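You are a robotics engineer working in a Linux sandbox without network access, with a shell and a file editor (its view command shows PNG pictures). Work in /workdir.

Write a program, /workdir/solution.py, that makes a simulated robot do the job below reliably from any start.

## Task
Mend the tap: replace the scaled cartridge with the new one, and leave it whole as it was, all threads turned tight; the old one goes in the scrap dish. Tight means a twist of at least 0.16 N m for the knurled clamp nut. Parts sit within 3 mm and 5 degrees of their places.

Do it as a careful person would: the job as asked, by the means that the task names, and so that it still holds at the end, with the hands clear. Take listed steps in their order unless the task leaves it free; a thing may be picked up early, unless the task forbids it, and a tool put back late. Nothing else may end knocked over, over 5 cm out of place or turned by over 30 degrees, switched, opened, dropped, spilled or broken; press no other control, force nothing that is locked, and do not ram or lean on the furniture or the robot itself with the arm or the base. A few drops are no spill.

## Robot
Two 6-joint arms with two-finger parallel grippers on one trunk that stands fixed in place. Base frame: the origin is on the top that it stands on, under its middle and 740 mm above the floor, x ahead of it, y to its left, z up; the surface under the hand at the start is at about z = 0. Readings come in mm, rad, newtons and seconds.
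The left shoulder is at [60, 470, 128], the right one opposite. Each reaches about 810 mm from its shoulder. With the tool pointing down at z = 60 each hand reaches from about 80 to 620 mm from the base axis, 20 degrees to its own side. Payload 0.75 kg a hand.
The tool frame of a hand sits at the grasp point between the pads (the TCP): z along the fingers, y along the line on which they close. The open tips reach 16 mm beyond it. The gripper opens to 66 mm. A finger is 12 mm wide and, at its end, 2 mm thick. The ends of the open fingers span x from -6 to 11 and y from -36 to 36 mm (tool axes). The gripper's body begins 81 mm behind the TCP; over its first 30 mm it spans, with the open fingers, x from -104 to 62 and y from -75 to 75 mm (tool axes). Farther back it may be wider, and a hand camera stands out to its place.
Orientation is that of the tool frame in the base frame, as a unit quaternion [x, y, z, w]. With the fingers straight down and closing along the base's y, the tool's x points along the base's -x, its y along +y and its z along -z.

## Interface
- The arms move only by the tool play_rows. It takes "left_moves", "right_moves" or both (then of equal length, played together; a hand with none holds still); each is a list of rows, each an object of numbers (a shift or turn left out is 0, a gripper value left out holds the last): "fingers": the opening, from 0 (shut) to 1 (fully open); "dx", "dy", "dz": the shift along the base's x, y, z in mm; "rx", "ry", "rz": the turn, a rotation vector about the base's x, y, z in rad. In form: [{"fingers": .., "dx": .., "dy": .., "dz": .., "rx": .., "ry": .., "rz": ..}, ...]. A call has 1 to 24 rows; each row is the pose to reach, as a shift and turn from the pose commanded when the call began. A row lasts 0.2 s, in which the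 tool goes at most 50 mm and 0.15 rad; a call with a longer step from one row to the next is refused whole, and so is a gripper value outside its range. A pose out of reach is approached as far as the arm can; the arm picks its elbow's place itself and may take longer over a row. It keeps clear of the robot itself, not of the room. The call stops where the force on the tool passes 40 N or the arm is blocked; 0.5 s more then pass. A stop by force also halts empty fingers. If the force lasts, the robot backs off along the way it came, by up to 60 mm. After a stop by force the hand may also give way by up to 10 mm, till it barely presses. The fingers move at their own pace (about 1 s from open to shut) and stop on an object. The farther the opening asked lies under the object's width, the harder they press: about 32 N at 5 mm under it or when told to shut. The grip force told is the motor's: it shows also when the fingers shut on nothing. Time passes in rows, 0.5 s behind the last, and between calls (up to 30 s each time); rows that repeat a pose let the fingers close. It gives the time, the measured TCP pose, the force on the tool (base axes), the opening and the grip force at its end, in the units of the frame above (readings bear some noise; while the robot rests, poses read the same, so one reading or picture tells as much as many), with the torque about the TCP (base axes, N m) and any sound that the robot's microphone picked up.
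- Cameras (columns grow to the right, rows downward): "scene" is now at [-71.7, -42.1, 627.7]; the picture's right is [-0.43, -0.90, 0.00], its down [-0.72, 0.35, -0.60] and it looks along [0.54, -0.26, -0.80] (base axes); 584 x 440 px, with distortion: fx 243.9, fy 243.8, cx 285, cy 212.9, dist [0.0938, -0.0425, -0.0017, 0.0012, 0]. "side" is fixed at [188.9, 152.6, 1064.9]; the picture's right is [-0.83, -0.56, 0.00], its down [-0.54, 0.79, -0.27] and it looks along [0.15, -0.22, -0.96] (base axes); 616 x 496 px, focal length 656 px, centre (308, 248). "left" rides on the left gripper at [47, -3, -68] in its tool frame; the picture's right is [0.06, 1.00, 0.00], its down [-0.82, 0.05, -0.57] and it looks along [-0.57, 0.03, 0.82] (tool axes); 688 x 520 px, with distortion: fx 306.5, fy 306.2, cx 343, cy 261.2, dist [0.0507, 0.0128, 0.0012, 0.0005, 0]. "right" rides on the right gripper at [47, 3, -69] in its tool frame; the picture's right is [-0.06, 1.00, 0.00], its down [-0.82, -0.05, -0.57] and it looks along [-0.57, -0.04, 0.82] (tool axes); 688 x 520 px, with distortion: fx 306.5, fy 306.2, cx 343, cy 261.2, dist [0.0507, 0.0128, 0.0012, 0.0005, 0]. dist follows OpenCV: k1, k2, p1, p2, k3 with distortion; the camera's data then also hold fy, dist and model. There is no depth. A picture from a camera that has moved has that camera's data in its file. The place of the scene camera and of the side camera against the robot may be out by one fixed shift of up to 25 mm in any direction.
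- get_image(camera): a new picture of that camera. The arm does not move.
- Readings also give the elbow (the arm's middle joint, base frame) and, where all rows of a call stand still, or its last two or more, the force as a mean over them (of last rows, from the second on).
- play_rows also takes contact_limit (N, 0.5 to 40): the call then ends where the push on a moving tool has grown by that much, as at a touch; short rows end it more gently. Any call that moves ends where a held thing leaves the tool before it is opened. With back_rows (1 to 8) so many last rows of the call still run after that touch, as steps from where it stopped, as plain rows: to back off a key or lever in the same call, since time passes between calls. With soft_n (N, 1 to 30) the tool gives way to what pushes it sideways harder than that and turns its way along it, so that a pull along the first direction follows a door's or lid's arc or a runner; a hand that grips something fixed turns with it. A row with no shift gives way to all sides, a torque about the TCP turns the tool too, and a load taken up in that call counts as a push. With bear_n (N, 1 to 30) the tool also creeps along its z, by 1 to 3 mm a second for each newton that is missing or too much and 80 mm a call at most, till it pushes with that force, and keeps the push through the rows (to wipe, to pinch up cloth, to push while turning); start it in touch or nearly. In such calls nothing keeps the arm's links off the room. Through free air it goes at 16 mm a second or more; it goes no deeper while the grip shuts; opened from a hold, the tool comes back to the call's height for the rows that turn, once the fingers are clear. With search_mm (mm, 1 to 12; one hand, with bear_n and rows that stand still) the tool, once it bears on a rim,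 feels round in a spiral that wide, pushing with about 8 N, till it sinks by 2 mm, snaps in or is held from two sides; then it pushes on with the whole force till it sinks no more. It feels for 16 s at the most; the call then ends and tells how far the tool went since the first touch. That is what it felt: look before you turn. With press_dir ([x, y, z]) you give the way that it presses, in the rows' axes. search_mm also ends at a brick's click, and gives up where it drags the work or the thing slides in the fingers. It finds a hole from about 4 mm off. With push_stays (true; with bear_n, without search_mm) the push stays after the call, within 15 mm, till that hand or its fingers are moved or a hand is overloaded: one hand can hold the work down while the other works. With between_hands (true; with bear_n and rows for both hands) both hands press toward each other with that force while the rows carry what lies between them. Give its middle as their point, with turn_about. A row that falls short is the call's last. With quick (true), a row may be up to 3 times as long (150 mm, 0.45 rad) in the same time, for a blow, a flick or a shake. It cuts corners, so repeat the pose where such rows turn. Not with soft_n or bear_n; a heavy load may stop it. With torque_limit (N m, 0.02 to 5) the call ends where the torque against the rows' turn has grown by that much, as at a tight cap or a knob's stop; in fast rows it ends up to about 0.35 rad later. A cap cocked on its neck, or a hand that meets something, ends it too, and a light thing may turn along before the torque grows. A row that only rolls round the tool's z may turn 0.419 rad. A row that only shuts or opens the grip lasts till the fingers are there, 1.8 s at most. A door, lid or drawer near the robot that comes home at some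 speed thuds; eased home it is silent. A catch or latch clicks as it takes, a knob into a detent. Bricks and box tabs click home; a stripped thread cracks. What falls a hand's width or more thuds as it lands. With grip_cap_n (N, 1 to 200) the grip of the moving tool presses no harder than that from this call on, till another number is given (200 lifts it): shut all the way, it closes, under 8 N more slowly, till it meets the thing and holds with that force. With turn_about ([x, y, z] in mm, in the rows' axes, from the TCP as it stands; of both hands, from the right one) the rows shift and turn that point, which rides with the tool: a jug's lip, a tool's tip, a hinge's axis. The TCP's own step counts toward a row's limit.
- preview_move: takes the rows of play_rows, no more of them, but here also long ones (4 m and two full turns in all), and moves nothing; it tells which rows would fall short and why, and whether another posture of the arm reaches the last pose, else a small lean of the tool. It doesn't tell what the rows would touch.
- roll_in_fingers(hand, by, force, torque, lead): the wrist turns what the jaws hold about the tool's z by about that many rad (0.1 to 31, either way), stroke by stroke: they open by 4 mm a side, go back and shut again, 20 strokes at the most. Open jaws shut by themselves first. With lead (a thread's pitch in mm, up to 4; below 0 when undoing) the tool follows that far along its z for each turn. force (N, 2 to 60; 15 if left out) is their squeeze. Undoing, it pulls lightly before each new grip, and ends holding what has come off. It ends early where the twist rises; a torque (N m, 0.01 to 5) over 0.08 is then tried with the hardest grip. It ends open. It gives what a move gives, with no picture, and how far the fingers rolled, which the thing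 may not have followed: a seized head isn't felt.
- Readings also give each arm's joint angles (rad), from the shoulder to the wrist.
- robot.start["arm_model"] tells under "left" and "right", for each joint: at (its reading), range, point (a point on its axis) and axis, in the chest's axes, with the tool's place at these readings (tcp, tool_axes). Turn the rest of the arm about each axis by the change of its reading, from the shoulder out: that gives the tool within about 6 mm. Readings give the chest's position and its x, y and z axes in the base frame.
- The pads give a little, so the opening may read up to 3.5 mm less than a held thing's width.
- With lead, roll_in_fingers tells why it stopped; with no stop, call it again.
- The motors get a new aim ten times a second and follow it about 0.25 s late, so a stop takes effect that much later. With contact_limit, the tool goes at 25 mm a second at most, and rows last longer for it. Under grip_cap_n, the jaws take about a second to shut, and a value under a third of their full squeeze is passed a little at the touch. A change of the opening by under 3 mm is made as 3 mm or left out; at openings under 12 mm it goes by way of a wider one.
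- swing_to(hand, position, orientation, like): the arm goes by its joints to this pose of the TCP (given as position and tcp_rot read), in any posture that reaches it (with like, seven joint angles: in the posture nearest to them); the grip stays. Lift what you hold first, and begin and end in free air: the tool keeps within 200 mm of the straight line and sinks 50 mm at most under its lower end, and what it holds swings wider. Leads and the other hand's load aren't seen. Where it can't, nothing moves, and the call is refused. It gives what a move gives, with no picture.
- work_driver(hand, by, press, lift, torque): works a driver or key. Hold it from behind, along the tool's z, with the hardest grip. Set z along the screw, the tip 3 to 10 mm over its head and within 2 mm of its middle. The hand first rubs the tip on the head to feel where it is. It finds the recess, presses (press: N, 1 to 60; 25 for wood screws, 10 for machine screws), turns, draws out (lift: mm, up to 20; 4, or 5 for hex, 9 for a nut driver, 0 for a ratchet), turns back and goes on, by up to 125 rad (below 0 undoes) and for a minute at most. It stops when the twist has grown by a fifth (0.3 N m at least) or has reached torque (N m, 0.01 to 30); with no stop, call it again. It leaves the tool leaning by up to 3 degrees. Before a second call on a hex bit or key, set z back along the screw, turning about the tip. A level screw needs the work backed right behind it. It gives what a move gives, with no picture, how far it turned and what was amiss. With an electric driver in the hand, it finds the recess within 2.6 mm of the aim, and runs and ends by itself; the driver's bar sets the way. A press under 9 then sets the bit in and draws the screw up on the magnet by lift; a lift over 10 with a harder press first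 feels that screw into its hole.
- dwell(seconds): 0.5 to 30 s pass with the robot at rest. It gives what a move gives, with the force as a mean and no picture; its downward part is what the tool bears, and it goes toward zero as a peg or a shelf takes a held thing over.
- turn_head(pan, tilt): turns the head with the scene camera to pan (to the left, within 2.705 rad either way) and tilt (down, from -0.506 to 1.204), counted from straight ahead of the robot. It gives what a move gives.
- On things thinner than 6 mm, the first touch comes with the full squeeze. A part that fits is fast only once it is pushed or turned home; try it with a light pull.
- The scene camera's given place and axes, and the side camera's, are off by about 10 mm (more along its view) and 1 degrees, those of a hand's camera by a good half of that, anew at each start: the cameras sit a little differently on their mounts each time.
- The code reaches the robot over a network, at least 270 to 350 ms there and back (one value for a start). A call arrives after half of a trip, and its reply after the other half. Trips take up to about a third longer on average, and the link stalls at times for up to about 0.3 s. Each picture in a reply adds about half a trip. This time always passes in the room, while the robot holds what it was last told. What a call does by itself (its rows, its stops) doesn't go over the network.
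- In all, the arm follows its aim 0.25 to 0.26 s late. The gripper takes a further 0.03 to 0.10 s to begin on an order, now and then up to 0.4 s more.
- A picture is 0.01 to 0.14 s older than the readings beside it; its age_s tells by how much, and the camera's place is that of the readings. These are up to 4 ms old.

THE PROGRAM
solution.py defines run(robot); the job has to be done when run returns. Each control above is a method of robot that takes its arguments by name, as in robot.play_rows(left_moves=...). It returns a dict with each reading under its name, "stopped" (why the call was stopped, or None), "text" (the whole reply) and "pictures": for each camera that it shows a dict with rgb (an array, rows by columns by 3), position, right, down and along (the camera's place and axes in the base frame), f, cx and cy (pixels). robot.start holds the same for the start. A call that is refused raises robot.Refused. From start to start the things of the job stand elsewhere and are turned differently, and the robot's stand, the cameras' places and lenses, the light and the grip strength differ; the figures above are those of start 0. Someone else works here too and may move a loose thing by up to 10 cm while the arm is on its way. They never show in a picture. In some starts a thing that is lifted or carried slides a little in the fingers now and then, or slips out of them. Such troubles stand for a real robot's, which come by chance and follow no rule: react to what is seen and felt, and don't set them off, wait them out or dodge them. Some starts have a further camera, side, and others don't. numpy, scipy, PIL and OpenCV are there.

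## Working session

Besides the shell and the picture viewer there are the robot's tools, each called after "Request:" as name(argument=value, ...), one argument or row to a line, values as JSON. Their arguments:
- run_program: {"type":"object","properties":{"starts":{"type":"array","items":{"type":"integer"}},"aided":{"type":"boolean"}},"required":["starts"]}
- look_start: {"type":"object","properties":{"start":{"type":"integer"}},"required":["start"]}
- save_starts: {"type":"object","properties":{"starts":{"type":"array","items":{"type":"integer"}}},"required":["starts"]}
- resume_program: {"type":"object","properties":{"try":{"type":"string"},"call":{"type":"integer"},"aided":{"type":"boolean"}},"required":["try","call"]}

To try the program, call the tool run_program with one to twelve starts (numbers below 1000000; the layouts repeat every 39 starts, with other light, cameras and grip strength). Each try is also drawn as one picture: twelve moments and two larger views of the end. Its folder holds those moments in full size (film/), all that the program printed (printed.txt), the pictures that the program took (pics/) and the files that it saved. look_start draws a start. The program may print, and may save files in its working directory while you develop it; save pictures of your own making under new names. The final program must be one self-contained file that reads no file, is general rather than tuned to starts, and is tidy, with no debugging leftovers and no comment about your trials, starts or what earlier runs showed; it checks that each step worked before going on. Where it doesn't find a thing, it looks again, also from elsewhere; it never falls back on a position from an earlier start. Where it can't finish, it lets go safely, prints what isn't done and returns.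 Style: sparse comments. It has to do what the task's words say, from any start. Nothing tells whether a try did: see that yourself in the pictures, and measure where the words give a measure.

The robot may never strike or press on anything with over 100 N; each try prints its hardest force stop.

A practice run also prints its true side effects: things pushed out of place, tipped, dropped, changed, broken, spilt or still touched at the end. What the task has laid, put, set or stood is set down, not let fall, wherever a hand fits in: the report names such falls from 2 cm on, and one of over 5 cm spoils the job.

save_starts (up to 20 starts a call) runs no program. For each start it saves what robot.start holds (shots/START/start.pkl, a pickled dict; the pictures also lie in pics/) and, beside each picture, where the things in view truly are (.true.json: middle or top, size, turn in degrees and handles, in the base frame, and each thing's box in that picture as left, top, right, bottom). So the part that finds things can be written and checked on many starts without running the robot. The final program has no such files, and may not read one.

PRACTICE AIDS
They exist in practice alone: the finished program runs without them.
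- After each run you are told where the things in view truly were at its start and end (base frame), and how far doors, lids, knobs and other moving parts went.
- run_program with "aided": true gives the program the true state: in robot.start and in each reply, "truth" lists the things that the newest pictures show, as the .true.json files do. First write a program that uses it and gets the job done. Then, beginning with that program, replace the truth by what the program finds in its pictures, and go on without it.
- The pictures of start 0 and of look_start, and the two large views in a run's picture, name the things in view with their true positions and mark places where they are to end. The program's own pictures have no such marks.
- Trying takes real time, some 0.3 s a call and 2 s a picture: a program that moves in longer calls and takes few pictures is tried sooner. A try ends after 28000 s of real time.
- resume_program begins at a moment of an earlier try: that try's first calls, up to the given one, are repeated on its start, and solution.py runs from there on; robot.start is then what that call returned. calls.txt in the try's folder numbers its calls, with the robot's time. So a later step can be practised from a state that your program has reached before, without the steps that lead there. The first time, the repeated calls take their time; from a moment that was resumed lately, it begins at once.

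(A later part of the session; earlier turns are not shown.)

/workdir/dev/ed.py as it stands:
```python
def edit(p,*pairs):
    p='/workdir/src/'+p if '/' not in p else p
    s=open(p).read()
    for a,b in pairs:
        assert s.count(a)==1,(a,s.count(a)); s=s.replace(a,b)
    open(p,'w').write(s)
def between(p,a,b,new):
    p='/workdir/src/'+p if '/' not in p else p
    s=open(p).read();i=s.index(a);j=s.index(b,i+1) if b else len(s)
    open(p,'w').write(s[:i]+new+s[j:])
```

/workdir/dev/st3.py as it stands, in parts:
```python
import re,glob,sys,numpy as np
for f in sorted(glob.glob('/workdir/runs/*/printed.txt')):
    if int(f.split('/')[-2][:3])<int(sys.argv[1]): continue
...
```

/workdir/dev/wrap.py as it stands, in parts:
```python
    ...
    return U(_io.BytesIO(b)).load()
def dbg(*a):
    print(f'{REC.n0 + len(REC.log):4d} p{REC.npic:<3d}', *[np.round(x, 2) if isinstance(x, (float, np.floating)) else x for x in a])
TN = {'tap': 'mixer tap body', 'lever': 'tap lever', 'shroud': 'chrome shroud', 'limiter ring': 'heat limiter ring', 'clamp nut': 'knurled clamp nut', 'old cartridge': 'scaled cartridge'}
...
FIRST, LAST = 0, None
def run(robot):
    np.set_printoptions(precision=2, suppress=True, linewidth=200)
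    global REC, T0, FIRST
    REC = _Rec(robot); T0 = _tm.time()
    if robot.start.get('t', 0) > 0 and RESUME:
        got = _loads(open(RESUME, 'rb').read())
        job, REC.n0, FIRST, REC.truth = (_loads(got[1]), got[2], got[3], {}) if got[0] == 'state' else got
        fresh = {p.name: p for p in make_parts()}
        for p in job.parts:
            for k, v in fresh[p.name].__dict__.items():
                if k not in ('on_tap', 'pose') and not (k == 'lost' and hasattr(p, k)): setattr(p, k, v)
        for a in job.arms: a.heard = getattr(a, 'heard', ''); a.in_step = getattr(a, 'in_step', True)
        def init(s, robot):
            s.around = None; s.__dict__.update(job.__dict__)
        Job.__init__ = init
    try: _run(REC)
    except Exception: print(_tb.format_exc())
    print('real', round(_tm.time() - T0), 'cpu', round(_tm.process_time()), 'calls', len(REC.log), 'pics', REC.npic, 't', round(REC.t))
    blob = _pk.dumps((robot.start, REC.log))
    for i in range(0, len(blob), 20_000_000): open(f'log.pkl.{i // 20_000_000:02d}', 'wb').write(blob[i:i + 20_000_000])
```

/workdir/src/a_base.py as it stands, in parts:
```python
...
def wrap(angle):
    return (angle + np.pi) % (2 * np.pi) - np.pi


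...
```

Request:
run_program(
  starts=[103,111,47,112,62],
)

```text
start 103: the program ran to its end; ended at 915 s after 519 calls; force stops 0; side effects: none; picture: runs/027_start103/film.png
truly, at the start (base frame, mm): mixer tap body middle [317.0, 15.0, 62.0], turned -42.0 degrees; new cartridge middle [426.0, -189.0, 45.0], turned -174.0 degrees; chrome shroud middle [341.0, -7.0, 129.0], turned -42.0 degrees; tap lever middle [314.0, 17.0, 179.0], turned -42.0 degrees; scrap dish top [274.0, -221.0, 12.0], turned -90.0 degrees; scrap dish middle [274.0, -221.0, 19.0], turned -90.0 degrees; green work board middle [355.0, 29.0, 4.0], turned -90.0 degrees; leaflet middle [644.0, -20.0, 133.0], turned -90.0 degrees; peg middle [225.0, -500.0, 8.0], turned -100.0 degrees; peg tray middle [340.0, -510.0, 15.0], turned -90.0 degrees
truly, at the end (base frame, mm): mixer tap body middle [316.0, 13.0, 62.0], turned -42.0 degrees; new cartridge middle [340.0, -9.0, 135.0], turned -175.0 degrees; chrome shroud middle [341.0, -8.0, 129.0], turned -43.0 degrees; tap lever middle [314.0, 16.0, 179.0], turned -42.0 degrees; scaled cartridge middle [274.0, -219.0, 49.0], turned -42.0 degrees; scrap dish top [274.0, -221.0, 12.0], turned -90.0 degrees; blue pyjama top middle [360.0, 492.0, 36.0], its own corners (two of the hem, then the upper outer ends) [[355.0, 571.0, 5.0], [364.0, 499.0, 5.0], [261.0, 442.0, 5.0], [436.0, 546.0, 5.0]], the middle of its top edge [338.0, 408.0, 9.0], 20% lying open; washing tub middle [350.0, 495.0, 42.0], turned 180.0 degrees; peg tray middle [340.0, -510.0, 15.0], turned -90.0 degrees; peg middle [225.0, -500.0, 8.0], turned -100.0 degrees; scrap dish middle [274.0, -221.0, 19.0], turned -90.0 degrees
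04 F [ 11.8 -19.6   6. ] 46.7 
 488 p92        drive lag 1.71 res -5.64 went 4.85 miss [ 0.18 -0.85] z 183.19 F [ 3.9 -5.7 -2.1] 46.7 
 489 p92        drive lag 5.56 res 1.35 went 0.15 miss [ 0.08 -0.76] z 183.04 F [ 11.6 -18.5   8.5] 46.7 
 490 p92        drive lag 12.38 res 4.59 went 0.19 miss [-0.14 -0.66] z 182.85 F [  9.  -15.   10.8] 46.7 
 491 p92        drive lag 19.39 res 5.47 went -0.01 miss [-0.11 -0.71] z 182.86 F [ 3.8 -5.6  9.2] 46.7 
 495 p93     look 25 26 [339.84  -8.49] 137.43 [-0.35 -0.53 -0.38 -0.17 -0.16  0.12]
 495 p93     measure lever outline 0.52 colour 1.0 [ 0.35 -0.29  0.27] tilt [0. 0.] spin -0.54 at [339.58  -8.84 161.35]
 496 p93        settle 0 [-0.02  1.05 -6.  ] [-0.03 -0.02 -0.01]
 497 p93        settle 1 [-0.03  0.89  1.75] [-0.6  -0.33  0.01]
 498 p93        settle 2 [0.92 0.29 1.47] [-0.58 -0.45  0.07]
 499 p93        settle 3 [ 0.8  -0.44 -0.74] [-0.6  -0.34  0.01]
 500 p93        settle 4 [ 0.31 -0.01 -3.98] [-0.24 -0.13 -0.02]
 501 p93        settle 5 [-0.04  0.83  4.63] [-0.43 -0.24 -0.1 ]
 502 p93        settle 6 [-0.85  0.42 -6.58] [0.31 0.24 0.27]
 503 p93        settle 7 [1.42 0.01 1.48] [-0.2  -0.01 -0.1 ]
 504 p93        settle 8 [-0.06 -0.08  2.28] [ 0.14 -0.22 -0.14]
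 505 p93        drive lag 1.9 res -0.98 went 2.1 miss [-0.36 -0.38] z 203.62 F [ 12.9 -22.1   7.5] 15.6 
 506 p93        drive lag 5.83 res -3.25 went 0.07 miss [-0.16 -0.93] z 203.54 F [-2.1  2.5 -2.1] 15.4 
 507 p93        drive lag 12.59 res -0.15 went 0.24 miss [-0.32 -0.96] z 203.3 F [-3.9  4.6  0.4] 15.4 
 508 p93        drive lag 19.47 res 8.29 went 0.12 miss [ 0.04 -1.32] z 203.18 F [  8.4 -15.4  15. ] 15.4 
 509 p93        drive lag 26.07 res 11.07 went 0.4 miss [ 0.   -1.74] z 202.78 F [  7.8 -12.3  17.1] 15.4 
 510 p93        drive lag 32.52 res 15.55 went 0.55 miss [-0.07 -1.74] z 202.23 F [ 6.1 -8.8 20.7] 15.4 
 511 p93        drive lag 35.88 res 12.32 went 0.14 miss [ 0.47 -2.19] z 202.09 F [-5.9 11.7 11.4] 15.4 
 512 p93        drive lag 42.77 res 22.48 went 0.11 miss [-0.07 -1.97] z 201.98 F [ 5.2 -8.2 27.6] 15.6 snap
 518 p94     look 12 16 [339.82  -8.3 ] 137.42 [-0.51 -0.34 -0.3  -0.52 -0.18 -0.05]
 518 p94     measure lever outline 0.52 colour 1.0 [ 0.1   0.   -0.68] tilt [0. 0.] spin -0.1 at [339.66  -8.65 159.99]
 518 p94     measure lever outline 0.52 colour 1.0 [-0.04  0.02  0.  ] tilt [0. 0.] spin -0.49 at [339.61  -8.63 160.  ]
 518 p94  == 13 take the hands away t 908 real 1526
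real 1532 cpu 53 calls 519 pics 94 t 914

start 111: the program ran to its end; ended at 874 s after 446 calls; force stops 2, the hardest at 40 N; side effects: none; picture: runs/027_start111/film.png
truly, at the start (base frame, mm): mixer tap body middle [337.0, -14.0, 62.0], turned -65.0 degrees; new cartridge middle [444.0, -160.0, 45.0], turned -152.0 degrees; chrome shroud middle [351.0, -44.0, 129.0], turned -65.0 degrees; tap lever middle [336.0, -11.0, 179.0], turned -65.0 degrees; scrap dish top [267.0, -228.0, 12.0], turned -90.0 degrees; blue pyjama top middle [360.0, 542.0, 36.0], its own corners (two of the hem, then the upper outer ends) [[355.0, 621.0, 5.0], [364.0, 549.0, 5.0], [261.0, 492.0, 5.0], [436.0, 596.0, 5.0]], the middle of its top edge [338.0, 458.0, 9.0], 20% lying open; scrap dish middle [267.0, -228.0, 19.0], turned -90.0 degrees; washing tub middle [350.0, 545.0, 42.0], turned 180.0 degrees; green work board middle [345.0, 23.0, 4.0], turned -90.0 degrees; peg tray middle [340.0, -460.0, 15.0], turned -90.0 degrees; peg middle [225.0, -450.0, 8.0], turned -100.0 degrees; leaflet middle [635.0, 4.0, 133.0], turned -90.0 degrees
truly, at the end (base frame, mm): mixer tap body middle [338.0, -17.0, 62.0], turned -65.0 degrees; new cartridge middle [355.0, -48.0, 137.0], turned -153.0 degrees; thrust collar middle [356.0, -48.0, 140.0], turned -62.0 degrees; heat limiter ring middle [221.0, 79.0, 12.0], turned -65.0 degrees; knurled clamp nut middle [449.0, -168.0, 31.0], turned -59.0 degrees; chrome shroud middle [417.0, -276.0, 39.0], turned -65.0 degrees; tap lever middle [207.0, -68.0, 27.0], turned -64.0 degrees; scaled cartridge middle [266.0, -231.0, 49.0], turned -66.0 degrees; scrap dish top [267.0, -228.0, 12.0], turned -90.0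 degrees; blue pyjama top middle [360.0, 542.0, 36.0], its own corners (two of the hem, then the upper outer ends) [[355.0, 621.0, 5.0], [364.0, 549.0, 5.0], [261.0, 492.0, 5.0], [436.0, 596.0, 5.0]], the middle of its top edge [338.0, 458.0, 9.0], 20% lying open; washing tub middle [350.0, 545.0, 42.0], turned 180.0 degrees; peg tray middle [340.0, -460.0, 15.0], turned -90.0 degrees; peg middle [225.0, -450.0, 8.0], turned -100.0 degrees; scrap dish middle [267.0, -228.0, 19.0], turned -90.0 degrees
e 0.3 colour 0.71 [12.05  6.66  0.  ] tilt [0. 0.] spin 0.0 at [ 441.16 -167.22    8.  ]
 441 p100   find clamp nut 0.4 [ 463.16 -184.46]
 441 p100    measure clamp nut outline 0.44 colour 0.64 [-5.41 11.73  0.  ] tilt [0. 0.] spin 0.0 at [ 457.75 -172.74    8.  ]
 441 p100   find clamp nut 0.39 [ 472.74 -150.67]
 441 p100    measure clamp nut outline 0.31 colour 0.69 [-12.1   -6.58   0.  ] tilt [0. 0.] spin 0.0 at [ 460.64 -157.25    8.  ]
 441 p100   find clamp nut 0.97 [ 450.05 -161.78]
 441 p100    measure clamp nut outline 0.47 colour 0.98 [ 0.46 -0.69  0.  ] tilt [0. 0.] spin 0.0 at [ 450.5  -162.47    8.  ]
 441 p100   find clamp nut 0.52 [ 194.83 -261.36]
 441 p100    measure clamp nut outline 0.14 colour 0.72 [-1.33  6.21  0.  ] tilt [0. 0.] spin 0.0 at [ 193.5  -255.15    8.  ]
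 441 p100   find clamp nut 0.46 [ 202.37 -225.54]
 441 p100    measure clamp nut outline 0.15 colour 0.41 [2.21 5.98 0.  ] tilt [0. 0.] spin 0.0 at [ 204.57 -219.56    8.  ]
 441 p100   find clamp nut 0.42 [ 197.25 -282.27]
 441 p100    measure clamp nut outline 0.14 colour 0.52 [ 8.32 11.43  0.  ] tilt [0. 0.] spin 0.0 at [ 205.57 -270.83    8.  ]
 443 p101    look 50 50 [356.11 -42.59] 114.96 [ 0.05 -0.02 -0.22 -0.42 -0.21 -0.24]
 443 p101   find clamp nut 0.93 [ 434.62 -176.35]
 443 p101    measure clamp nut outline 0.43 colour 1.0 [12.1   5.79  0.  ] tilt [0. 0.] spin 0.0 at [ 446.72 -170.57    8.  ]
 443 p101   find clamp nut 0.92 [ 454.06 -164.26]
 443 p101    measure clamp nut outline 0.52 colour 0.96 [ 0.84 -1.52  0.  ] tilt [0. 0.] spin 0.0 at [ 454.89 -165.78    8.  ]
 443 p101    free 386 381.11 1.0
 443 p101   find clamp nut 0.93 [ 434.62 -176.35]
 443 p101    measure clamp nut outline 0.43 colour 1.0 [12.1   5.79  0.  ] tilt [0. 0.] spin 0.0 at [ 446.72 -170.57    8.  ]
 443 p101   find clamp nut 0.92 [ 454.06 -164.26]
 443 p101    measure clamp nut outline 0.52 colour 0.96 [ 0.84 -1.52  0.  ] tilt [0. 0.] spin 0.0 at [ 454.89 -165.78    8.  ]
 443 p101    free 386 381.11 1.0
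 443 p101  plan clamp nut fit_on right [52.61  0.  ] [356.11 -42.59 104.  ]
 445 p102    look 18 18 [356.26 -42.9 ] 114.99 [ 0.07 -0.07 -0.05  0.08 -0.01  0.03]
 445 p102    measure clamp nut outline 0.37 colour 0.96 [-1.2   0.14  0.  ] tilt [0. 0.] spin 0.0 at [ 453.69 -165.64    8.  ]
Trying again: the clamp nut isn't where it should be
Stopped: it failed too often
Not done: fit the clamp nut; fit the limiter ring; fit the shroud; fit the lever
real 1395 cpu 62 calls 446 pics 102 t 874

start 47: the program ran to its end; ended at 951 s after 544 calls; force stops 0; side effects: none; picture: runs/027_start47/film.png
truly, at the start (base frame, mm): mixer tap body middle [350.0, 130.0, 62.0], turned -74.0 degrees; new cartridge middle [445.0, -39.0, 45.0], turned -15.0 degrees; chrome shroud middle [359.0, 98.0, 129.0], turned -74.0 degrees; tap lever middle [349.0, 133.0, 179.0], turned -74.0 degrees; scrap dish top [259.0, -180.0, 12.0], turned -90.0 degrees; scrap dish middle [259.0, -180.0, 19.0], turned -90.0 degrees; green work board middle [339.0, 70.0, 4.0], turned -90.0 degrees; leaflet middle [622.0, 87.0, 133.0], turned -92.0 degrees; blue pyjama top middle [360.0, 542.0, 36.0], its own corners (two of the hem, then the upper outer ends) [[355.0, 621.0, 5.0], [364.0, 549.0, 5.0], [261.0, 492.0, 5.0], [436.0, 596.0, 5.0]], the middle of its top edge [338.0, 458.0, 9.0], 20% lying open
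truly, at the end (base frame, mm): mixer tap body middle [350.0, 129.0, 62.0], turned -74.0 degrees; new cartridge middle [359.0, 98.0, 135.0], turned -15.0 degrees; chrome shroud middle [359.0, 98.0, 129.0], turned -74.0 degrees; tap lever middle [349.0, 132.0, 179.0], turned -73.0 degrees; scaled cartridge middle [261.0, -178.0, 49.0], turned -74.0 degrees; scrap dish top [259.0, -179.0, 12.0], turned -90.0 degrees; blue pyjama top middle [360.0, 542.0, 36.0], its own corners (two of the hem, then the upper outer ends) [[355.0, 621.0, 5.0], [364.0, 549.0, 5.0], [261.0, 492.0, 5.0], [436.0, 596.0, 5.0]], the middle of its top edge [338.0, 458.0, 9.0], 20% lying open; washing tub middle [350.0, 545.0, 42.0], turned 180.0 degrees; peg tray middle [340.0, -460.0, 15.0], turned -90.0 degrees; peg middle [225.0, -450.0, 8.0], turned -100.0 degrees; scrap dish middle [259.0, -179.0, 19.0], turned -90.0 degrees
-0.1 ] tilt [-0.37  0.75] spin -0.16 at [361.9  101.31 186.24]
 516 p106    in hand [ 3.52 -0.12 19.03] [-0.07  0.19] width 45.6
 516 p106       settle 0 [-1.33 -0.7  -4.34] [0.42 0.25 0.  ]
 516 p106       settle 0 [ -1.33  -0.7  -10.34] [0.42 0.25 0.  ]
 517 p106       settle 1 [ 0.04  0.45 -5.08] [-0.09  0.29  0.06]
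 518 p106       settle 2 [ 0.61  0.41 -1.71] [ 0.06 -0.1   0.08]
 519 p106       settle 3 [-0.19 -0.05 -1.13] [ 0.06 -0.12  0.08]
 520 p106       drive lag 0.0 res -2.96 went 5.91 miss [-0.56 -0.38] z 190.26 F [ 10.8 -13.8   3.8] 45.6 
 521 p106       drive lag 0.0 res -3.43 went 5.88 miss [-0.36 -0.09] z 184.37 F [ 11.5 -14.6   3.5] 45.6 
 522 p106       drive lag 0.1 res -0.31 went 3.9 miss [-0.25  0.26] z 180.48 F [ 10.2 -13.9   6.2] 45.6 
 523 p106       drive lag 4.0 res 1.46 went 0.1 miss [-0.32  0.4 ] z 180.37 F [  9.7 -12.4   7.6] 45.6 
 524 p106       drive lag 10.64 res 7.03 went 0.37 miss [-0.42  0.6 ] z 180.01 F [ 7.1 -9.6 12.2] 45.6 
 528 p107    look 35 35 [361.03 100.41] 107.06 [ 0.    0.11  0.1   0.33 -0.    0.24]
 528 p107    measure lever outline 0.62 colour 0.99 [0.08 0.06 0.35] tilt [0. 0.] spin 0.3 at [360.98 100.13 161.27]
 529 p107       settle 0 [ 0.01  0.18 -0.36] [ 0.07 -0.09  0.01]
 530 p107       drive lag 2.99 res -0.95 went 1.01 miss [-0.54  0.86] z 206.97 F [  8.9 -12.5   5.5] 14.4 
 531 p107       drive lag 4.1 res 0.89 went 2.89 miss [-0.69  0.46] z 204.09 F [  8.  -11.4   6.9] 14.4 
 532 p107       drive lag 5.49 res 2.37 went 2.11 miss [-0.25  0.21] z 201.98 F [  8.4 -11.7   8.5] 14.7 
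 533 p107       drive lag 8.92 res 3.63 went 0.07 miss [-0.13  0.3 ] z 201.91 F [  8.4 -12.7  10. ] 14.4 
 534 p107       drive lag 15.88 res 6.0 went 0.05 miss [-0.02  0.23] z 201.86 F [1.5 0.1 8.3] 14.4 
 535 p107       drive lag 22.65 res 12.21 went 0.23 miss [0.11 0.01] z 201.64 F [ 4.2 -3.3 15.8] 14.4 
 536 p107       drive lag 29.18 res 16.78 went 0.47 miss [ 0.35 -0.51] z 201.17 F [ 4.3 -3.7 20.5] 14.4 
 537 p107       drive lag 32.03 res 20.0 went 0.65 miss [ 0.05 -0.04] z 200.52 F [ 5.8 -7.7 24.9] 14.4 snap
 543 p108    look 36 36 [360.96 100.54] 107.11 [-0.33  0.14  0.03 -0.32 -0.04  0.11]
 543 p108    measure lever outline 0.61 colour 1.0 [ 0.23 -0.16 -0.66] tilt [0. 0.] spin -0.03 at [361.14 100.09 159.98]
 543 p108    measure lever outline 0.61 colour 1.0 [0.   0.04 0.  ] tilt [0. 0.] spin 0.04 at [361.14 100.13 160.  ]
 543 p108 == 13 take the hands away t 946 real 1632
real 1638 cpu 60 calls 544 pics 108 t 951

start 112: the program ran to its end; ended at 939 s after 491 calls; force stops 0; side effects: none; picture: runs/027_start112/film.png
truly, at the start (base frame, mm): mixer tap body middle [257.0, -35.0, 62.0], turned -77.0 degrees; new cartridge middle [361.0, -170.0, 45.0], turned 91.0 degrees; chrome shroud middle [264.0, -67.0, 129.0], turned -77.0 degrees; tap lever middle [256.0, -32.0, 179.0], turned -77.0 degrees; scrap dish top [267.0, -214.0, 12.0], turned -87.0 degrees; blue pyjama top middle [360.0, 542.0, 36.0], its own corners (two of the hem, then the upper outer ends) [[355.0, 621.0, 5.0], [364.0, 549.0, 5.0], [261.0, 492.0, 5.0], [436.0, 596.0, 5.0]], the middle of its top edge [338.0, 458.0, 9.0], 20% lying open; washing tub middle [350.0, 545.0, 42.0], turned 180.0 degrees; scrap dish middle [267.0, -214.0, 19.0], turned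 -87.0 degrees; peg middle [225.0, -450.0, 8.0], turned -100.0 degrees; peg tray middle [340.0, -460.0, 15.0], turned -90.0 degrees; green work board middle [333.0, 40.0, 4.0], turned -87.0 degrees
truly, at the end (base frame, mm): mixer tap body middle [257.0, -35.0, 62.0], turned -78.0 degrees; new cartridge middle [263.0, -68.0, 135.0], turned 91.0 degrees; thrust collar middle [263.0, -67.0, 138.0], turned -85.0 degrees; heat limiter ring middle [263.0, -68.0, 153.0], turned -76.0 degrees; knurled clamp nut middle [264.0, -67.0, 125.0], turned 127.0 degrees; chrome shroud middle [264.0, -67.0, 129.0], turned -78.0 degrees; tap lever middle [255.0, -32.0, 179.0], turned -76.0 degrees; scaled cartridge middle [267.0, -215.0, 49.0], turned -78.0 degrees; scrap dish top [267.0, -214.0, 12.0], turned -87.0 degrees; blue pyjama top middle [360.0, 542.0, 36.0], its own corners (two of the hem, then the upper outer ends) [[355.0, 621.0, 5.0], [364.0, 549.0, 5.0], [261.0, 492.0, 5.0], [436.0, 596.0, 5.0]], the middle of its top edge [338.0, 458.0, 9.0], 20% lying open; washing tub middle [350.0, 545.0, 42.0], turned 180.0 degrees; peg tray middle [340.0, -460.0, 15.0], turned -90.0 degrees; peg middle [225.0, -450.0, 8.0], turned -100.0 degrees; scrap dish middle [267.0, -214.0, 19.0], turned -87.0 degrees
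le 2 [ 1.14 -0.51 -0.1 ] [-0.3  -0.16 -0.2 ]
 461 p92        settle 3 [ 0.24 -0.14  0.04] [-0.36 -0.13 -0.08]
 462 p92        drive lag 1.42 res -2.68 went 2.58 miss [ 0.06 -0.35] z 194.34 F [ 5.4 13.6  3.6] 46.5 
 463 p92        drive lag 2.85 res -2.51 went 2.58 miss [-0.47  0.54] z 191.76 F [ 6.  11.6  3.3] 46.5 
 464 p92        drive lag 4.33 res -1.86 went 2.52 miss [-0.58  0.32] z 189.25 F [ 5.  10.5  3.5] 46.5 
 465 p92        drive lag 3.98 res 1.01 went 3.85 miss [-0.7   0.46] z 185.4 F [1.4 1.2 3.5] 46.5 
 466 p92        drive lag 4.18 res 3.15 went 3.3 miss [-0.74  0.36] z 182.1 F [1.2 3.1 6.1] 46.5 
 467 p92        drive lag 7.46 res 11.49 went 0.22 miss [-0.86  0.22] z 181.87 F [ 2.7  4.4 15. ] 46.5 
 471 p93     look 23 23 [260.82 -67.44] 102.53 [-0.36 -0.34  0.04 -0.34  0.41  0.09]
 471 p93     measure lever outline 0.62 colour 1.0 [-0.25 -0.39 -0.3 ] tilt [0. 0.] spin 0.36 at [260.32 -67.7  160.59]
 472 p93        settle 0 [-1.03  0.69 -6.58] [-0.03  0.01 -0.  ]
 473 p93        settle 1 [-0.92 -0.43 -0.29] [-0.34  0.03  0.06]
 474 p93        settle 2 [ 1.28  0.46 -0.37] [0.16 0.07 0.04]
 475 p93        settle 3 [ 0.95 -0.39 -0.46] [-0.06  0.18  0.02]
 476 p93        settle 4 [ 0.08  0.05 -0.38] [-0.22 -0.17  0.09]
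 477 p93        drive lag 1.9 res -1.68 went 2.1 miss [-0.94  0.26] z 205.2 F [ 5.4 12.2  4.4] 15.4 
 478 p93        drive lag 3.48 res -1.1 went 2.42 miss [-0.63 -0.21] z 202.78 F [ 4.6 11.3  4.6] 15.4 
 479 p93        drive lag 6.08 res 1.41 went 0.9 miss [-0.57  0.2 ] z 201.88 F [ 6.1 13.1  7.8] 15.2 
 480 p93        drive lag 13.09 res 6.87 went -0.01 miss [-0.54  0.35] z 201.89 F [ 5.2 10.5 12.5] 15.2 
 481 p93        drive lag 19.86 res 7.28 went 0.22 miss [-0.21  1.01] z 201.66 F [-0.4  3.7 10.3] 14.7 
 482 p93        drive lag 26.32 res 17.59 went 0.55 miss [-0.15  0.94] z 201.12 F [ 3.8  6.4 22. ] 15.0 
 483 p93        drive lag 29.8 res 16.13 went 0.02 miss [-0.23  1.15] z 201.1 F [-0.9 -3.1 17.3] 15.2 
 484 p93        drive lag 32.73 res 19.96 went 0.56 miss [-0.16  1.  ] z 200.54 F [ 1.2  1.2 22.6] 15.0 snap
 490 p94     look 23 23 [260.77 -67.5 ] 102.52 [-0.52 -0.11  0.12 -0.53  0.32  0.  ]
 490 p94     measure lever outline 0.63 colour 1.0 [ 0.4   0.33 -0.63] tilt [0. 0.] spin 0.18 at [260.68 -67.43 159.67]
 490 p94     measure lever outline 0.63 colour 1.0 [-0.04  0.04  0.  ] tilt [0. 0.] spin 0.65 at [260.63 -67.39 160.  ]
 490 p94  == 13 take the hands away t 933 real 1515
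real 1519 cpu 54 calls 491 pics 94 t 939

start 62: the program ran to its end; ended at 872 s after 498 calls; force stops 0; side effects: none; picture: runs/027_start62/film.png
truly, at the start (base frame, mm): mixer tap body middle [350.0, -48.0, 62.0], turned -88.0 degrees; new cartridge middle [441.0, -191.0, 45.0], turned 9.0 degrees; chrome shroud middle [351.0, -80.0, 129.0], turned -88.0 degrees; tap lever middle [349.0, -45.0, 179.0], turned -88.0 degrees; scrap dish top [257.0, -373.0, 12.0], turned -88.0 degrees; blue pyjama top middle [360.0, 442.0, 36.0], its own corners (two of the hem, then the upper outer ends) [[355.0, 521.0, 5.0], [364.0, 449.0, 5.0], [261.0, 392.0, 5.0], [436.0, 496.0, 5.0]], the middle of its top edge [338.0, 358.0, 9.0], 20% lying open; washing tub middle [350.0, 445.0, 42.0], turned 180.0 degrees; scrap dish middle [257.0, -373.0, 19.0], turned -88.0 degrees; green work board middle [331.0, -121.0, 4.0], turned -88.0 degrees; peg tray middle [340.0, -560.0, 15.0], turned -90.0 degrees; peg middle [225.0, -550.0, 8.0], turned -100.0 degrees
truly, at the end (base frame, mm): mixer tap body middle [350.0, -49.0, 62.0], turned -88.0 degrees; new cartridge middle [351.0, -82.0, 135.0], turned 9.0 degrees; chrome shroud middle [351.0, -81.0, 129.0], turned -89.0 degrees; tap lever middle [350.0, -46.0, 179.0], turned -89.0 degrees; scaled cartridge middle [259.0, -373.0, 49.0], turned -89.0 degrees; scrap dish top [258.0, -373.0, 12.0], turned -88.0 degrees; blue pyjama top middle [360.0, 442.0, 36.0], its own corners (two of the hem, then the upper outer ends) [[355.0, 521.0, 5.0], [364.0, 449.0, 5.0], [261.0, 392.0, 5.0], [436.0, 496.0, 5.0]], the middle of its top edge [338.0, 358.0, 9.0], 20% lying open; washing tub middle [350.0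, 445.0, 42.0], turned 180.0 degrees; scrap dish middle [258.0, -373.0, 19.0], turned -88.0 degrees; peg tray middle [340.0, -560.0, 15.0], turned -90.0 degrees; peg middle [225.0, -550.0, 8.0], turned -100.0 degrees
 2 [-0.16 -0.12 -1.05] [-0.01 -0.24  0.2 ]
 468 p95        drive lag 0.05 res -3.1 went 3.95 miss [0.  0.4] z 193.73 F [10.3 13.3  3.5] 46.8 
 469 p95        drive lag 1.33 res -1.59 went 2.72 miss [-0.57 -0.32] z 191.01 F [10.8 15.   5.4] 46.8 
 470 p95        drive lag 0.6 res -2.84 went 4.73 miss [-0.51  0.01] z 186.28 F [10.  13.4  3.6] 46.8 
 471 p95        drive lag 2.39 res -3.28 went 2.21 miss [-0.17 -0.78] z 184.08 F [ 7.5 11.4  2.3] 46.8 
 472 p95        drive lag 5.19 res -1.75 went 1.2 miss [-0.09 -0.79] z 182.87 F [7.  9.3 3.3] 46.8 
 473 p95        drive lag 11.22 res 5.39 went 0.97 miss [-0.27 -0.71] z 181.9 F [ 8.7 12.2 11.3] 46.8 
 477 p96     look 41 42 [346.5  -81.52] 92.44 [ 0.02 -0.18 -0.26  0.72 -0.28  0.36]
 477 p96     measure lever outline 0.57 colour 1.0 [-0.03  0.07  0.32] tilt [0. 0.] spin 0.18 at [345.6  -81.43 161.57]
 478 p96        settle 0 [-0.48 -0.43 -1.89] [-0.17  0.13  0.07]
 479 p96        settle 1 [-0.49 -0.43 -1.89] [-0.17  0.13  0.02]
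 480 p96        settle 2 [-0.57 -0.51 -1.89] [-0.18  0.14  0.02]
 481 p96        settle 3 [ 0.2   0.91 -1.93] [ 0.21 -0.02  0.01]
 482 p96        settle 4 [-0.99 -0.98 -1.83] [-0.28  0.22  0.02]
 483 p96        settle 5 [-0.29  0.28 -2.02] [0.04 0.11 0.01]
 484 p96        drive lag 0.27 res -1.78 went 3.73 miss [-0.06 -0.06] z 206.18 F [12.2 15.2  5.8] 15.2 
 485 p96        drive lag 0.53 res -0.86 went 3.74 miss [-0.14  0.51] z 202.44 F [11.8 15.3  6.6] 15.2 
 486 p96        drive lag 4.48 res 0.5 went 0.05 miss [-0.27  0.48] z 202.39 F [10.1 13.2  7.2] 15.2 
 487 p96        drive lag 11.35 res 6.02 went 0.13 miss [-0.3   0.45] z 202.26 F [ 9.1 10.2 11.9] 15.2 
 488 p96        drive lag 18.23 res 10.27 went 0.12 miss [-0.21  0.64] z 202.14 F [ 8.2 10.2 16. ] 15.2 
 489 p96        drive lag 25.14 res 14.78 went 0.1 miss [-0.13  0.73] z 202.05 F [ 5.8  7.1 19.4] 15.2 
 490 p96        drive lag 28.32 res 13.92 went 0.32 miss [0.09 0.98] z 201.73 F [-3.  -5.  14.3] 15.2 
 491 p96        drive lag 34.45 res 22.96 went 0.87 miss [-0.37  0.48] z 200.86 F [ 5.7  7.7 27.7] 15.2 snap
 497 p97     look 54 54 [346.47 -81.62] 92.35 [-0.01 -0.08 -0.43  0.36 -0.62  0.14]
 497 p97     measure lever outline 0.56 colour 0.97 [ 0.06  0.3  -0.45] tilt [0. 0.] spin -0.39 at [345.63 -81.22 160.34]
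 497 p97     measure lever outline 0.56 colour 0.97 [0.   0.09 0.  ] tilt [0. 0.] spin -0.28 at [345.63 -81.13 160.  ]
 497 p97  == 13 take the hands away t 866 real 1403
real 1408 cpu 55 calls 498 pics 97 t 872
```

```bash
cd /workdir && python3 - <<'E'
import sys;sys.path.insert(0,'dev')
from ed import *
edit('/workdir/dev/wrap.py',("def dbg(*a):\n    print(f'{REC.n0 + len(REC.log):4d} p{REC.npic:<3d}', *[np.round(x, 2) if isinstance(x, (float, np.floating)) else x for x in a])",
"""_print = print
def print(*a):
    _print(*a); _print(*a, file=DBG, flush=True)
def dbg(*a):
    _print(f'{REC.n0 + len(REC.log):4d} p{REC.npic:<3d}', *[np.round(x, 2) if isinstance(x, (float, np.floating)) else x for x in a], file=DBG, flush=True)"""),
("    global REC, T0, FIRST\n","    global REC, T0, FIRST, DBG\n    DBG = open('dbg.txt', 'w')\n"))
E
for d in runs/*/; do [ -f $d/printed.txt ] && cp $d/printed.txt $d/dbg.txt; done; sed -i 's/printed.txt/dbg.txt/' dev/st*.py
cat > dev/s.sh <<'E'
#!/bin/bash
for d in "$@"; do for f in /workdir/runs/$d*/dbg.txt; do echo "### $f"; grep -e "Trying" -e STOP -e Stopped -e "Not done" -e Traceback -e Error -e "^real" -e resync -e " search" $f | cut -c1-110 | uniq -c | head -${N:-14}; done; done
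E
dev/s.sh 027; sed -n '/== 4/,/== 5/p' runs/027_start111/dbg.txt | grep -v settle | tail -22 | cut -c1-140 | sed 's/  */ /g'
```

```text
### /workdir/runs/027_start103/dbg.txt
      1    6 p2      search 77 100 [307.04  20.15] -41.56 [ 0.   -0.    0.    0.01  0.01  0.01]
      1    8 p3      search 83 100 [309.56  18.65] -41.38 [-0.36  0.33  0.31 -0.22  0.21  0.1 ]
      1   24 p10     search 68 72 [344.08  -9.71] 137.78 [ 0.02  0.01 -0.02 -0.06 -0.02  0.02]
      1   26 p11     search 49 59 [341.67  -8.3 ] 138.11 [ 0.12  0.29  0.17 -0.11  0.07 -0.15]
      1  298 p64     resync [ -0.92 -17.   -12.37   0.91   0.28  -4.81]
      1 real 1532 cpu 53 calls 519 pics 94 t 914
### /workdir/runs/027_start111/dbg.txt
      1    6 p2      search 72 100 [338.56  -6.67] -65.34 [-0.02 -0.   -0.    0.03 -0.    0.02]
      1    8 p3      search 85 100 [337.54  -7.61] -64.95 [ 0.17  0.09  0.02 -0.1  -0.02 -0.2 ]
      1   24 p10     search 69 70 [354.79 -44.37] 115.13 [-0.03 -0.02  0.02  0.07 -0.02 -0.  ]
      1   26 p11     search 82 82 [355.91 -43.55] 115.26 [-0.45  0.5  -0.02 -0.2  -0.22 -0.02]
      1  163 p40     STOP stopped in row 5 (right hand): the held thing left the tool; the commanded pose is now the m
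      1 Trying again: the right arm stopped: stopped in row 5 (right hand): the held thing left the tool; the commande
      1  168 p41     resync [ -0.86 -23.29  -5.79  -1.32  -1.18  -3.47]
      1  357 p73     resync [  0.73 -40.63  24.41  -1.59 -22.54  -2.21]
      1 Trying again: the right arm was held back
      1  374 p77     resync [ -0.53  43.4  -50.    -1.    50.    -6.62]
      1  376 p77     STOP stopped in row 9 (right hand): the arm was blocked; the commanded pose is now the measured o
      1 Trying again: the right arm stopped: stopped in row 9 (right hand): the arm was blocked; the commanded pose is
      1  377 p77     resync [ -0.53  10.   -10.    -1.    10.    -6.62]
      1  379 p77     STOP stopped in row 6 (right hand): the force on the tool passed its limit at 40 N (the readings 
### /workdir/runs/027_start112/dbg.txt
      1    6 p2      search 78 100 [248.19 -30.94] -77.29 [-0.   -0.02  0.    0.01  0.03  0.  ]
      1    8 p3      search 59 100 [242.62 -35.94] -76.52 [ 0.07 -0.07 -0.16  0.12 -0.16  0.01]
      1   23 p10     search 64 64 [257.95 -73.45] 102.96 [-0.01 -0.02  0.01  0.    0.02 -0.03]
      1   25 p11     search 52 77 [259.93 -72.34] 103.13 [ 0.39  0.6   0.26  0.01 -0.12 -0.07]
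      1  325 p70     resync [  1.27 -14.95 -25.12  -3.11   8.27   4.42]
      1  394 p78     search 10 25 [262.86 -67.  ] 102.82 [-0.03  0.77  0.68 -0.24  0.39  0.07]
      1  394 p78     search 10 25 [262.88 -67.02] 102.85 [-0.03  0.78  0.68 -0.24  0.39  0.07]
      1 real 1519 cpu 54 calls 491 pics 94 t 939
### /workdir/runs/027_start47/dbg.txt
      1    6 p2      search 76 100 [353.95 129.73] -73.61 [ 0.01  0.   -0.01 -0.03 -0.02 -0.02]
      1    8 p3      search 67 100 [355.58 133.2 ] -73.28 [-0.26 -0.05  0.02 -0.18  0.02 -0.11]
      1   23 p10     search 56 56 [358.75 101.11] 107.35 [-0.02 -0.01  0.    0.05  0.01 -0.01]
      1   25 p11     search 51 64 [362.36  99.42] 106.99 [-0.26 -0.14  0.27  0.08  0.31  0.42]
      1  222 p52     search 12 31 [361.76 100.48] 107.26 [-0.11  0.26  0.22 -0.21  0.14 -0.08]
      1  222 p52     search 12 31 [361.78 100.47] 107.24 [-0.11  0.25  0.22 -0.22  0.14 -0.08]
      1 Trying again: the limiter ring isn't where it should be
      1  476 p97     search 14 32 [360.82  98.09] 107.1 [ 0.13  0.04 -0.02  0.01 -0.02 -0.08]
      1  476 p97     search 14 32 [360.27  98.03] 106.87 [ 0.14  0.03 -0.02  0.   -0.03 -0.08]
      1 real 1638 cpu 60 calls 544 pics 108 t 951
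### /workdir/runs/027_start62/dbg.txt
      1    6 p2      search 64 100 [349.02 -34.11] -87.86 [-0.02 -0.01  0.01 -0.01  0.03  0.01]
      1    8 p3      search 88 100 [347.82 -35.73] -87.41 [-0.13 -0.06  0.08 -0.16  0.18 -0.08]
      1   10 p4      search 57 100 [355.32 -35.8 ] -87.47 [-0.52 -0.   -0.1  -0.43 -0.25  0.12]
      1   12 p5      search 70 75 [351.22 -75.82] 92.89 [ 0.01 -0.16 -0.12  0.2   0.01  0.18]
      1   23 p10     search 78 78 [348.12 -77.16] 92.56 [ 0.04  0.01 -0.01 -0.08 -0.   -0.03]
      1   25 p11     search 53 76 [349.02 -76.71] 92.66 [ 0.07 -0.15 -0.14 -0.25 -0.01 -0.22]
      1 Trying again: the shroud isn't where it should be
      1 real 1408 cpu 55 calls 498 pics 97 t 872
 217 p49 look 52 52 [354.55 -42.68] 114.94 [-0.05 -0.32 -0.13 -0.29 0.18 -0.16]
 217 p49 measure clamp nut outline 0.6 colour 1.0 [0.2 0. 0. ] tilt [0. 0.] spin 0.0 at [354.71 -43.08 108.6 ]
 219 p49 grip 44.6 32.8
 220 p49 drive lag 0.0 res 2.79 went 5.08 miss [-0.18 0.5 ] z 146.86 F [-0.2 -1.2 -5. ] 44.6 poppop
 221 p49 drive lag 0.83 res 0.58 went 7.17 miss [-0.44 1.27] z 154.03 F [ -8.7 -13.4 -6. ] 44.6 poppop
 223 p50 look 57 57 [354.8 -43.04] 114.96 [-0.26 0.22 0.03 -0.17 -0.15 0.16]
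 223 p50 measure clamp nut outline 0.6 colour 1.0 [-0.17 -0.38 1.92] tilt [-0.02 0.14] spin 0.0 at [354.95 -45.86 188.52]
 223 p50 measure clamp nut outline 0.61 colour 1.0 [ 0.06 0.04 -0.41] tilt [0.6 0.68] spin 0.0 at [355.01 -45.82 188.1 ]
 223 p50 measure clamp nut outline 0.61 colour 1.0 [ 0.04 0.03 -0.37] tilt [0.58 0.66] spin 0.0 at [354.99 -45.83 188.15]
 223 p50 in hand [ 2.8 -0.18 31.27] [0.07 0.04] width 44.6
 225 p51 look 32 32 [354.15 -42.11] 114.87 [-0.66 -0.51 -0.6 -0.53 -0.34 0.03]
 225 p51 measure clamp nut outline 0.63 colour 1.0 [ 0.01 0.05 -0.08] tilt [-0.28 -0.49] spin 0.0 at [ 379.18 -164.86 93.37]
 225 p51 measure clamp nut outline 0.64 colour 1.0 [ 0.05 0.09 -0.36] tilt [0.31 0. ] spin 0.0 at [ 379.23 -164.77 93.02]
 225 p51 measure clamp nut outline 0.64 colour 1.0 [ 0.08 0.07 -0.42] tilt [0.34 0.03] spin 0.0 at [ 379.26 -164.79 92.96]
 225 p51 in hand [ 2.75 -0.15 31.35] [0.07 0.04] width 44.6
 228 p51 drive lag 0.0 res 2.01 went 3.36 miss [0.31 0.05] z 40.45 F [1.3 2.2 4.3] 44.6 poppop
 229 p51 drive lag 2.48 res 10.95 went 0.52 miss [0.34 0.12] z 39.93 F [ 2. 2.6 13.3] 44.6 poppop
 230 p51 drive lag 5.48 res 12.85 went -0.0 miss [0.34 0.12] z 39.93 F [-0.2 0.4 14.8] 44.6 poppop
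 230 p51 down at [ 375.94 -169.86 8.57]
 234 p52 look 41 47 [354.1 -41.62] 114.81 [-0. -0.49 -0.32 -0.16 -0.05 -0.12]
 234 p52 measure clamp nut outline 0.63 colour 1.0 [-0.13 0.17 0. ] tilt [0. 0.] spin 0.0 at [ 375.81 -169.69 8. ]
 234 p52 == 5 take off the thrust collar t 451 real 708
```

```bash
cd /workdir && sed -n '/== 7/,/Trying/p' runs/027_start111/dbg.txt | grep -v -e settle -e " look " | cut -c1-140 | sed 's/  */ /g' | sed -n '13,100p'; grep "measure clamp" runs/027_start111/dbg.txt | grep " 8\.  \]" | head -5
```

```text
 300 p66 in hand [ 3.96 -0.35 41.66] [ 0.04 -0.03] width 28.3
 307 p66 drive lag 2.62 res -2.97 went 1.38 miss [-0.93 -1.16] z 160.7 F [ 9.6 15.7 3.1] 28.3 
 308 p66 drive lag 3.46 res -3.94 went 3.16 miss [-0.64 0.37] z 157.53 F [ 2.3 2.5 -1.2] 28.3 
 309 p66 drive lag 4.26 res -1.24 went 2.7 miss [-0.76 0.05] z 154.84 F [ 8.9 12.7 4.1] 28.3 
 310 p66 drive lag 6.76 res 2.3 went 1.01 miss [-0.47 0.58] z 153.83 F [ 8.4 12.9 7.6] 28.3 
 311 p66 drive lag 13.68 res 4.72 went 0.07 miss [-0.51 0.62] z 153.76 F [5.7 8.4 8.9] 28.3 
 312 p66 drive lag 19.62 res 10.42 went 1.06 miss [-0.5 0.35] z 152.69 F [ 6.2 9.8 14.9] 28.3 
 313 p66 drive lag 26.07 res 10.07 went 0.55 miss [-0.55 0.37] z 152.15 F [ 2.7 4. 13.1] 28.3 
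 314 p66 drive lag 29.04 res 15.32 went 4.03 miss [-0.23 1.1 ] z 148.11 F [ 6.3 9.6 19.7] 28.3 
 315 p66 drive lag 31.07 res 16.06 went 1.46 miss [-0.4 0.98] z 146.65 F [ 5.5 10.5 20.5] 28.3 
 316 p66 drive lag 33.66 res 17.67 went 0.91 miss [-0.19 0.92] z 145.74 F [ 6. 9. 21.9] 28.3 
 317 p66 drive lag 33.95 res 17.22 went 3.22 miss [-0.25 0.84] z 142.52 F [ 5.4 9.3 21.4] 28.3 
 318 p66 drive lag 34.95 res 17.73 went 2.5 miss [-0.43 0.76] z 140.02 F [ 6. 8.4 21.8] 28.3 
 319 p66 drive lag 38.04 res 20.42 went 0.41 miss [-0.41 0.79] z 139.61 F [ 2. 4.6 23.4] 28.3 
 323 p67 measure new cartridge outline 0.67 colour 0.77 [0. 0. 1.39] tilt [-0.83 -1.55] spin 0.0 at [355.98 -44.38 99.39]
 323 p67 measure new cartridge outline 0.67 colour 0.76 [0. 0. 0.] tilt [-0.54 -1.25] spin 0.0 at [355.98 -44.38 98. ]
 323 p67 stem 0.67 [-0.54 -1.25]
 323 p67 == 8 fit the thrust collar t 607 real 963
 323 p67 plan thrust collar fit_on left [-60.92 16. ] [355.64 -45.17 134. ]
 326 p68 measure thrust collar outline 0.8 colour 1.0 [-0.01 0.21 0. ] tilt [0. 0.] spin 0.0 at [359.66 160.78 8. ]
 330 p69 measure thrust collar outline 0.75 colour 1.0 [-0.03 -0.1 0. ] tilt [0. 0.] spin 0.0 at [359.63 160.68 8. ]
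 332 p69 grip 27.5 22.5
 334 p70 measure thrust collar outline 0.6 colour 1.0 [ 0.21 -0.12 -0.16] tilt [0.23 0.1 ] spin 0.0 at [357.53 160.61 85.68]
 334 p70 measure thrust collar outline 0.6 colour 1.0 [-0.25 0.27 0.24] tilt [ 0.76 -0.87] spin 0.0 at [357.29 160.88 85.92]
 334 p70 measure thrust collar outline 0.6 colour 1.0 [-0.05 0.09 -0.03] tilt [ 0.62 -0.61] spin 0.0 at [357.48 160.7 85.64]
 334 p70 in hand [ 4.51 0.12 20.73] [-15.62 -0.29] width 27.5
 336 p71 measure thrust collar outline 0.68 colour 0.92 [-0.29 0.83 -3.96] tilt [ 0.19 -0.73] spin 0.0 at [356.63 -45.14 175.79]
 336 p71 measure thrust collar outline 0.68 colour 0.92 [-0.1 0.16 0.11] tilt [ 0.72 -1.65] spin 0.0 at [356.53 -44.98 175.9 ]
 336 p71 measure thrust collar outline 0.68 colour 0.92 [-0.08 0.14 0.1 ] tilt [ 0.63 -1.49] spin 0.0 at [356.55 -45. 175.89]
 336 p71 in hand [ 6.37 0.29 24.33] [-15.62 -0.29] width 27.2
 341 p72 measure thrust collar outline 0.63 colour 0.93 [ 0.24 -0.15 -0.23] tilt [-0.02 -0.42] spin 0.0 at [355.72 -43.44 160.38]
 341 p72 measure thrust collar outline 0.64 colour 0.92 [-0.15 0.24 0.22] tilt [ 0.45 -1.26] spin 0.0 at [355.57 -43.2 160.6 ]
 341 p72 measure thrust collar outline 0.64 colour 0.92 [-0.13 0.23 0.19] tilt [ 0.44 -1.23] spin 0.0 at [355.59 -43.21 160.57]
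 341 p72 in hand [ 6.2 0.42 24.62] [-15.62 -0.29] width 27.2
 344 p72 drive lag 1.46 res -2.57 went 2.54 miss [-0.4 -0.09] z 176.99 F [ 8.6 -15.2 3.1] 27.4 
 345 p72 drive lag 1.47 res -1.13 went 3.99 miss [-0.18 -0.19] z 173.0 F [ 12.3 -22.2 6.2] 27.2 
 346 p72 drive lag 4.45 res 0.09 went 1.01 miss [-0.73 -0.21] z 171.99 F [ 11.7 -21.7 7.3] 27.4 
 347 p72 drive lag 10.47 res -0.82 went 0.98 miss [-0.57 -0.26] z 171.01 F [ 6.7 -11.6 4. ] 27.4 
 348 p72 drive lag 17.48 res -0.35 went -0.0 miss [-0.11 -1.41] z 171.01 F [-4.2 5. 0.4] 27.4 
 349 p72 drive lag 23.68 res 7.03 went 0.8 miss [ 0.15 -1.45] z 170.21 F [ 6.5 -12.1 12.3] 27.4 
 350 p72 drive lag 27.41 res 9.41 went 3.27 miss [ 0.73 -2.46] z 166.95 F [ 7.3 -13. 15. ] 27.4 
 351 p72 drive lag 30.76 res 7.58 went 0.15 miss [ 0.75 -2.4 ] z 166.8 F [-3.2 6.8 8.5] 27.4 
 352 p72 drive lag 36.56 res 11.32 went 1.2 miss [-0. -1.19] z 165.6 F [ 4.1 -6.4 15.5] 27.5 
 353 p72 drive lag 33.87 res 11.71 went 9.69 miss [-0.37 -1.53] z 155.91 F [ 5.3 -9.2 16.4] 27.5 
 357 p73 measure thrust collar outline 0.7 colour 0.83 [-0.45 -0.06 0.75] tilt [0. 0.] spin 0.0 at [355.66 -42.95 134.75]
 357 p73 measure thrust collar outline 0.69 colour 0.83 [ 0.2 -0.23 0. ] tilt [0. 0.] spin 0.0 at [355.86 -43.17 134. ]
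 357 p73 stem 0.64 [-0.62 0.2 ]
 357 p73 == 9 fit the clamp nut t 668 real 1070
 357 p73 plan clamp nut fit_on right [28.56 0. ] [356.25 -43.36 104. ]
 357 p73 resync [ 0.73 -40.63 24.41 -1.59 -22.54 -2.21]
 362 p74 measure clamp nut outline 0.64 colour 1.0 [-0.01 0.17 0. ] tilt [0. 0.] spin 0.0 at [ 375.8 -169.52 8. ]
 365 p75 measure clamp nut outline 0.62 colour 1.0 [ 0.44 -0.04 0. ] tilt [0. 0.] spin 0.0 at [ 376.24 -169.56 8. ]
 366 p75 grip 44.2 32.9
 368 p76 measure clamp nut outline 0.32 colour 0.38 [-1.98 -0.88 -2.83] tilt [0.19 0.47] spin 0.0 at [ 374.28 -170.72 83.09]
 368 p76 measure clamp nut outline 0.4 colour 0.56 [ 2.96 2.44 -2.02] tilt [-9.55 -4.9 ] spin 0.0 at [ 379.22 -167.4 83.9 ]
 368 p76 measure clamp nut outline 0.62 colour 1.0 [ -0.91 -0.63 -19.73] tilt [-0.74 -0.05] spin 0.0 at [ 375.35 -170.47 66.19]
 368 p76 in hand [ 2.92 -0. 53.6 ] [ 1.4 -0.02] width 44.5
 370 p77 measure clamp nut outline 0.57 colour 1.0 [-0.27 -0.14 0.31] tilt [-0.18 -0.48] spin 0.0 at [352.33 -44.13 180.59]
 370 p77 measure clamp nut outline 0.59 colour 1.0 [-0.47 -0.24 -0.15] tilt [0.75 0.03] spin 0.0 at [351.86 -44.36 180.44]
 370 p77 measure clamp nut outline 0.59 colour 1.0 [-0.49 -0.26 -0.13] tilt [0.75 0.03] spin 0.0 at [351.84 -44.39 180.46]
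 370 p77 in hand [ 3.23 0. 53.3 ] [ 1.4 -0.02] width 44.5
Trying again: the right arm was held back
 168 p41     measure clamp nut outline 0.38 colour 0.62 [-6.02  3.34  0.  ] tilt [0. 0.] spin 0.0 at [407.3  -17.31   8.  ]
 168 p41     measure clamp nut outline 0.41 colour 0.42 [-2.39 -7.47  0.  ] tilt [0. 0.] spin 0.0 at [400.77   0.2    8.  ]
 168 p41     measure clamp nut outline 0.16 colour 0.25 [-10.02   0.7    0.  ] tilt [0. 0.] spin 0.0 at [420.69 -34.19   8.  ]
 234 p52     measure clamp nut outline 0.63 colour 1.0 [-0.13  0.17  0.  ] tilt [0. 0.] spin 0.0 at [ 375.81 -169.69    8.  ]
 362 p74     measure clamp nut outline 0.64 colour 1.0 [-0.01  0.17  0.  ] tilt [0. 0.] spin 0.0 at [ 375.8  -169.52    8.  ]
```

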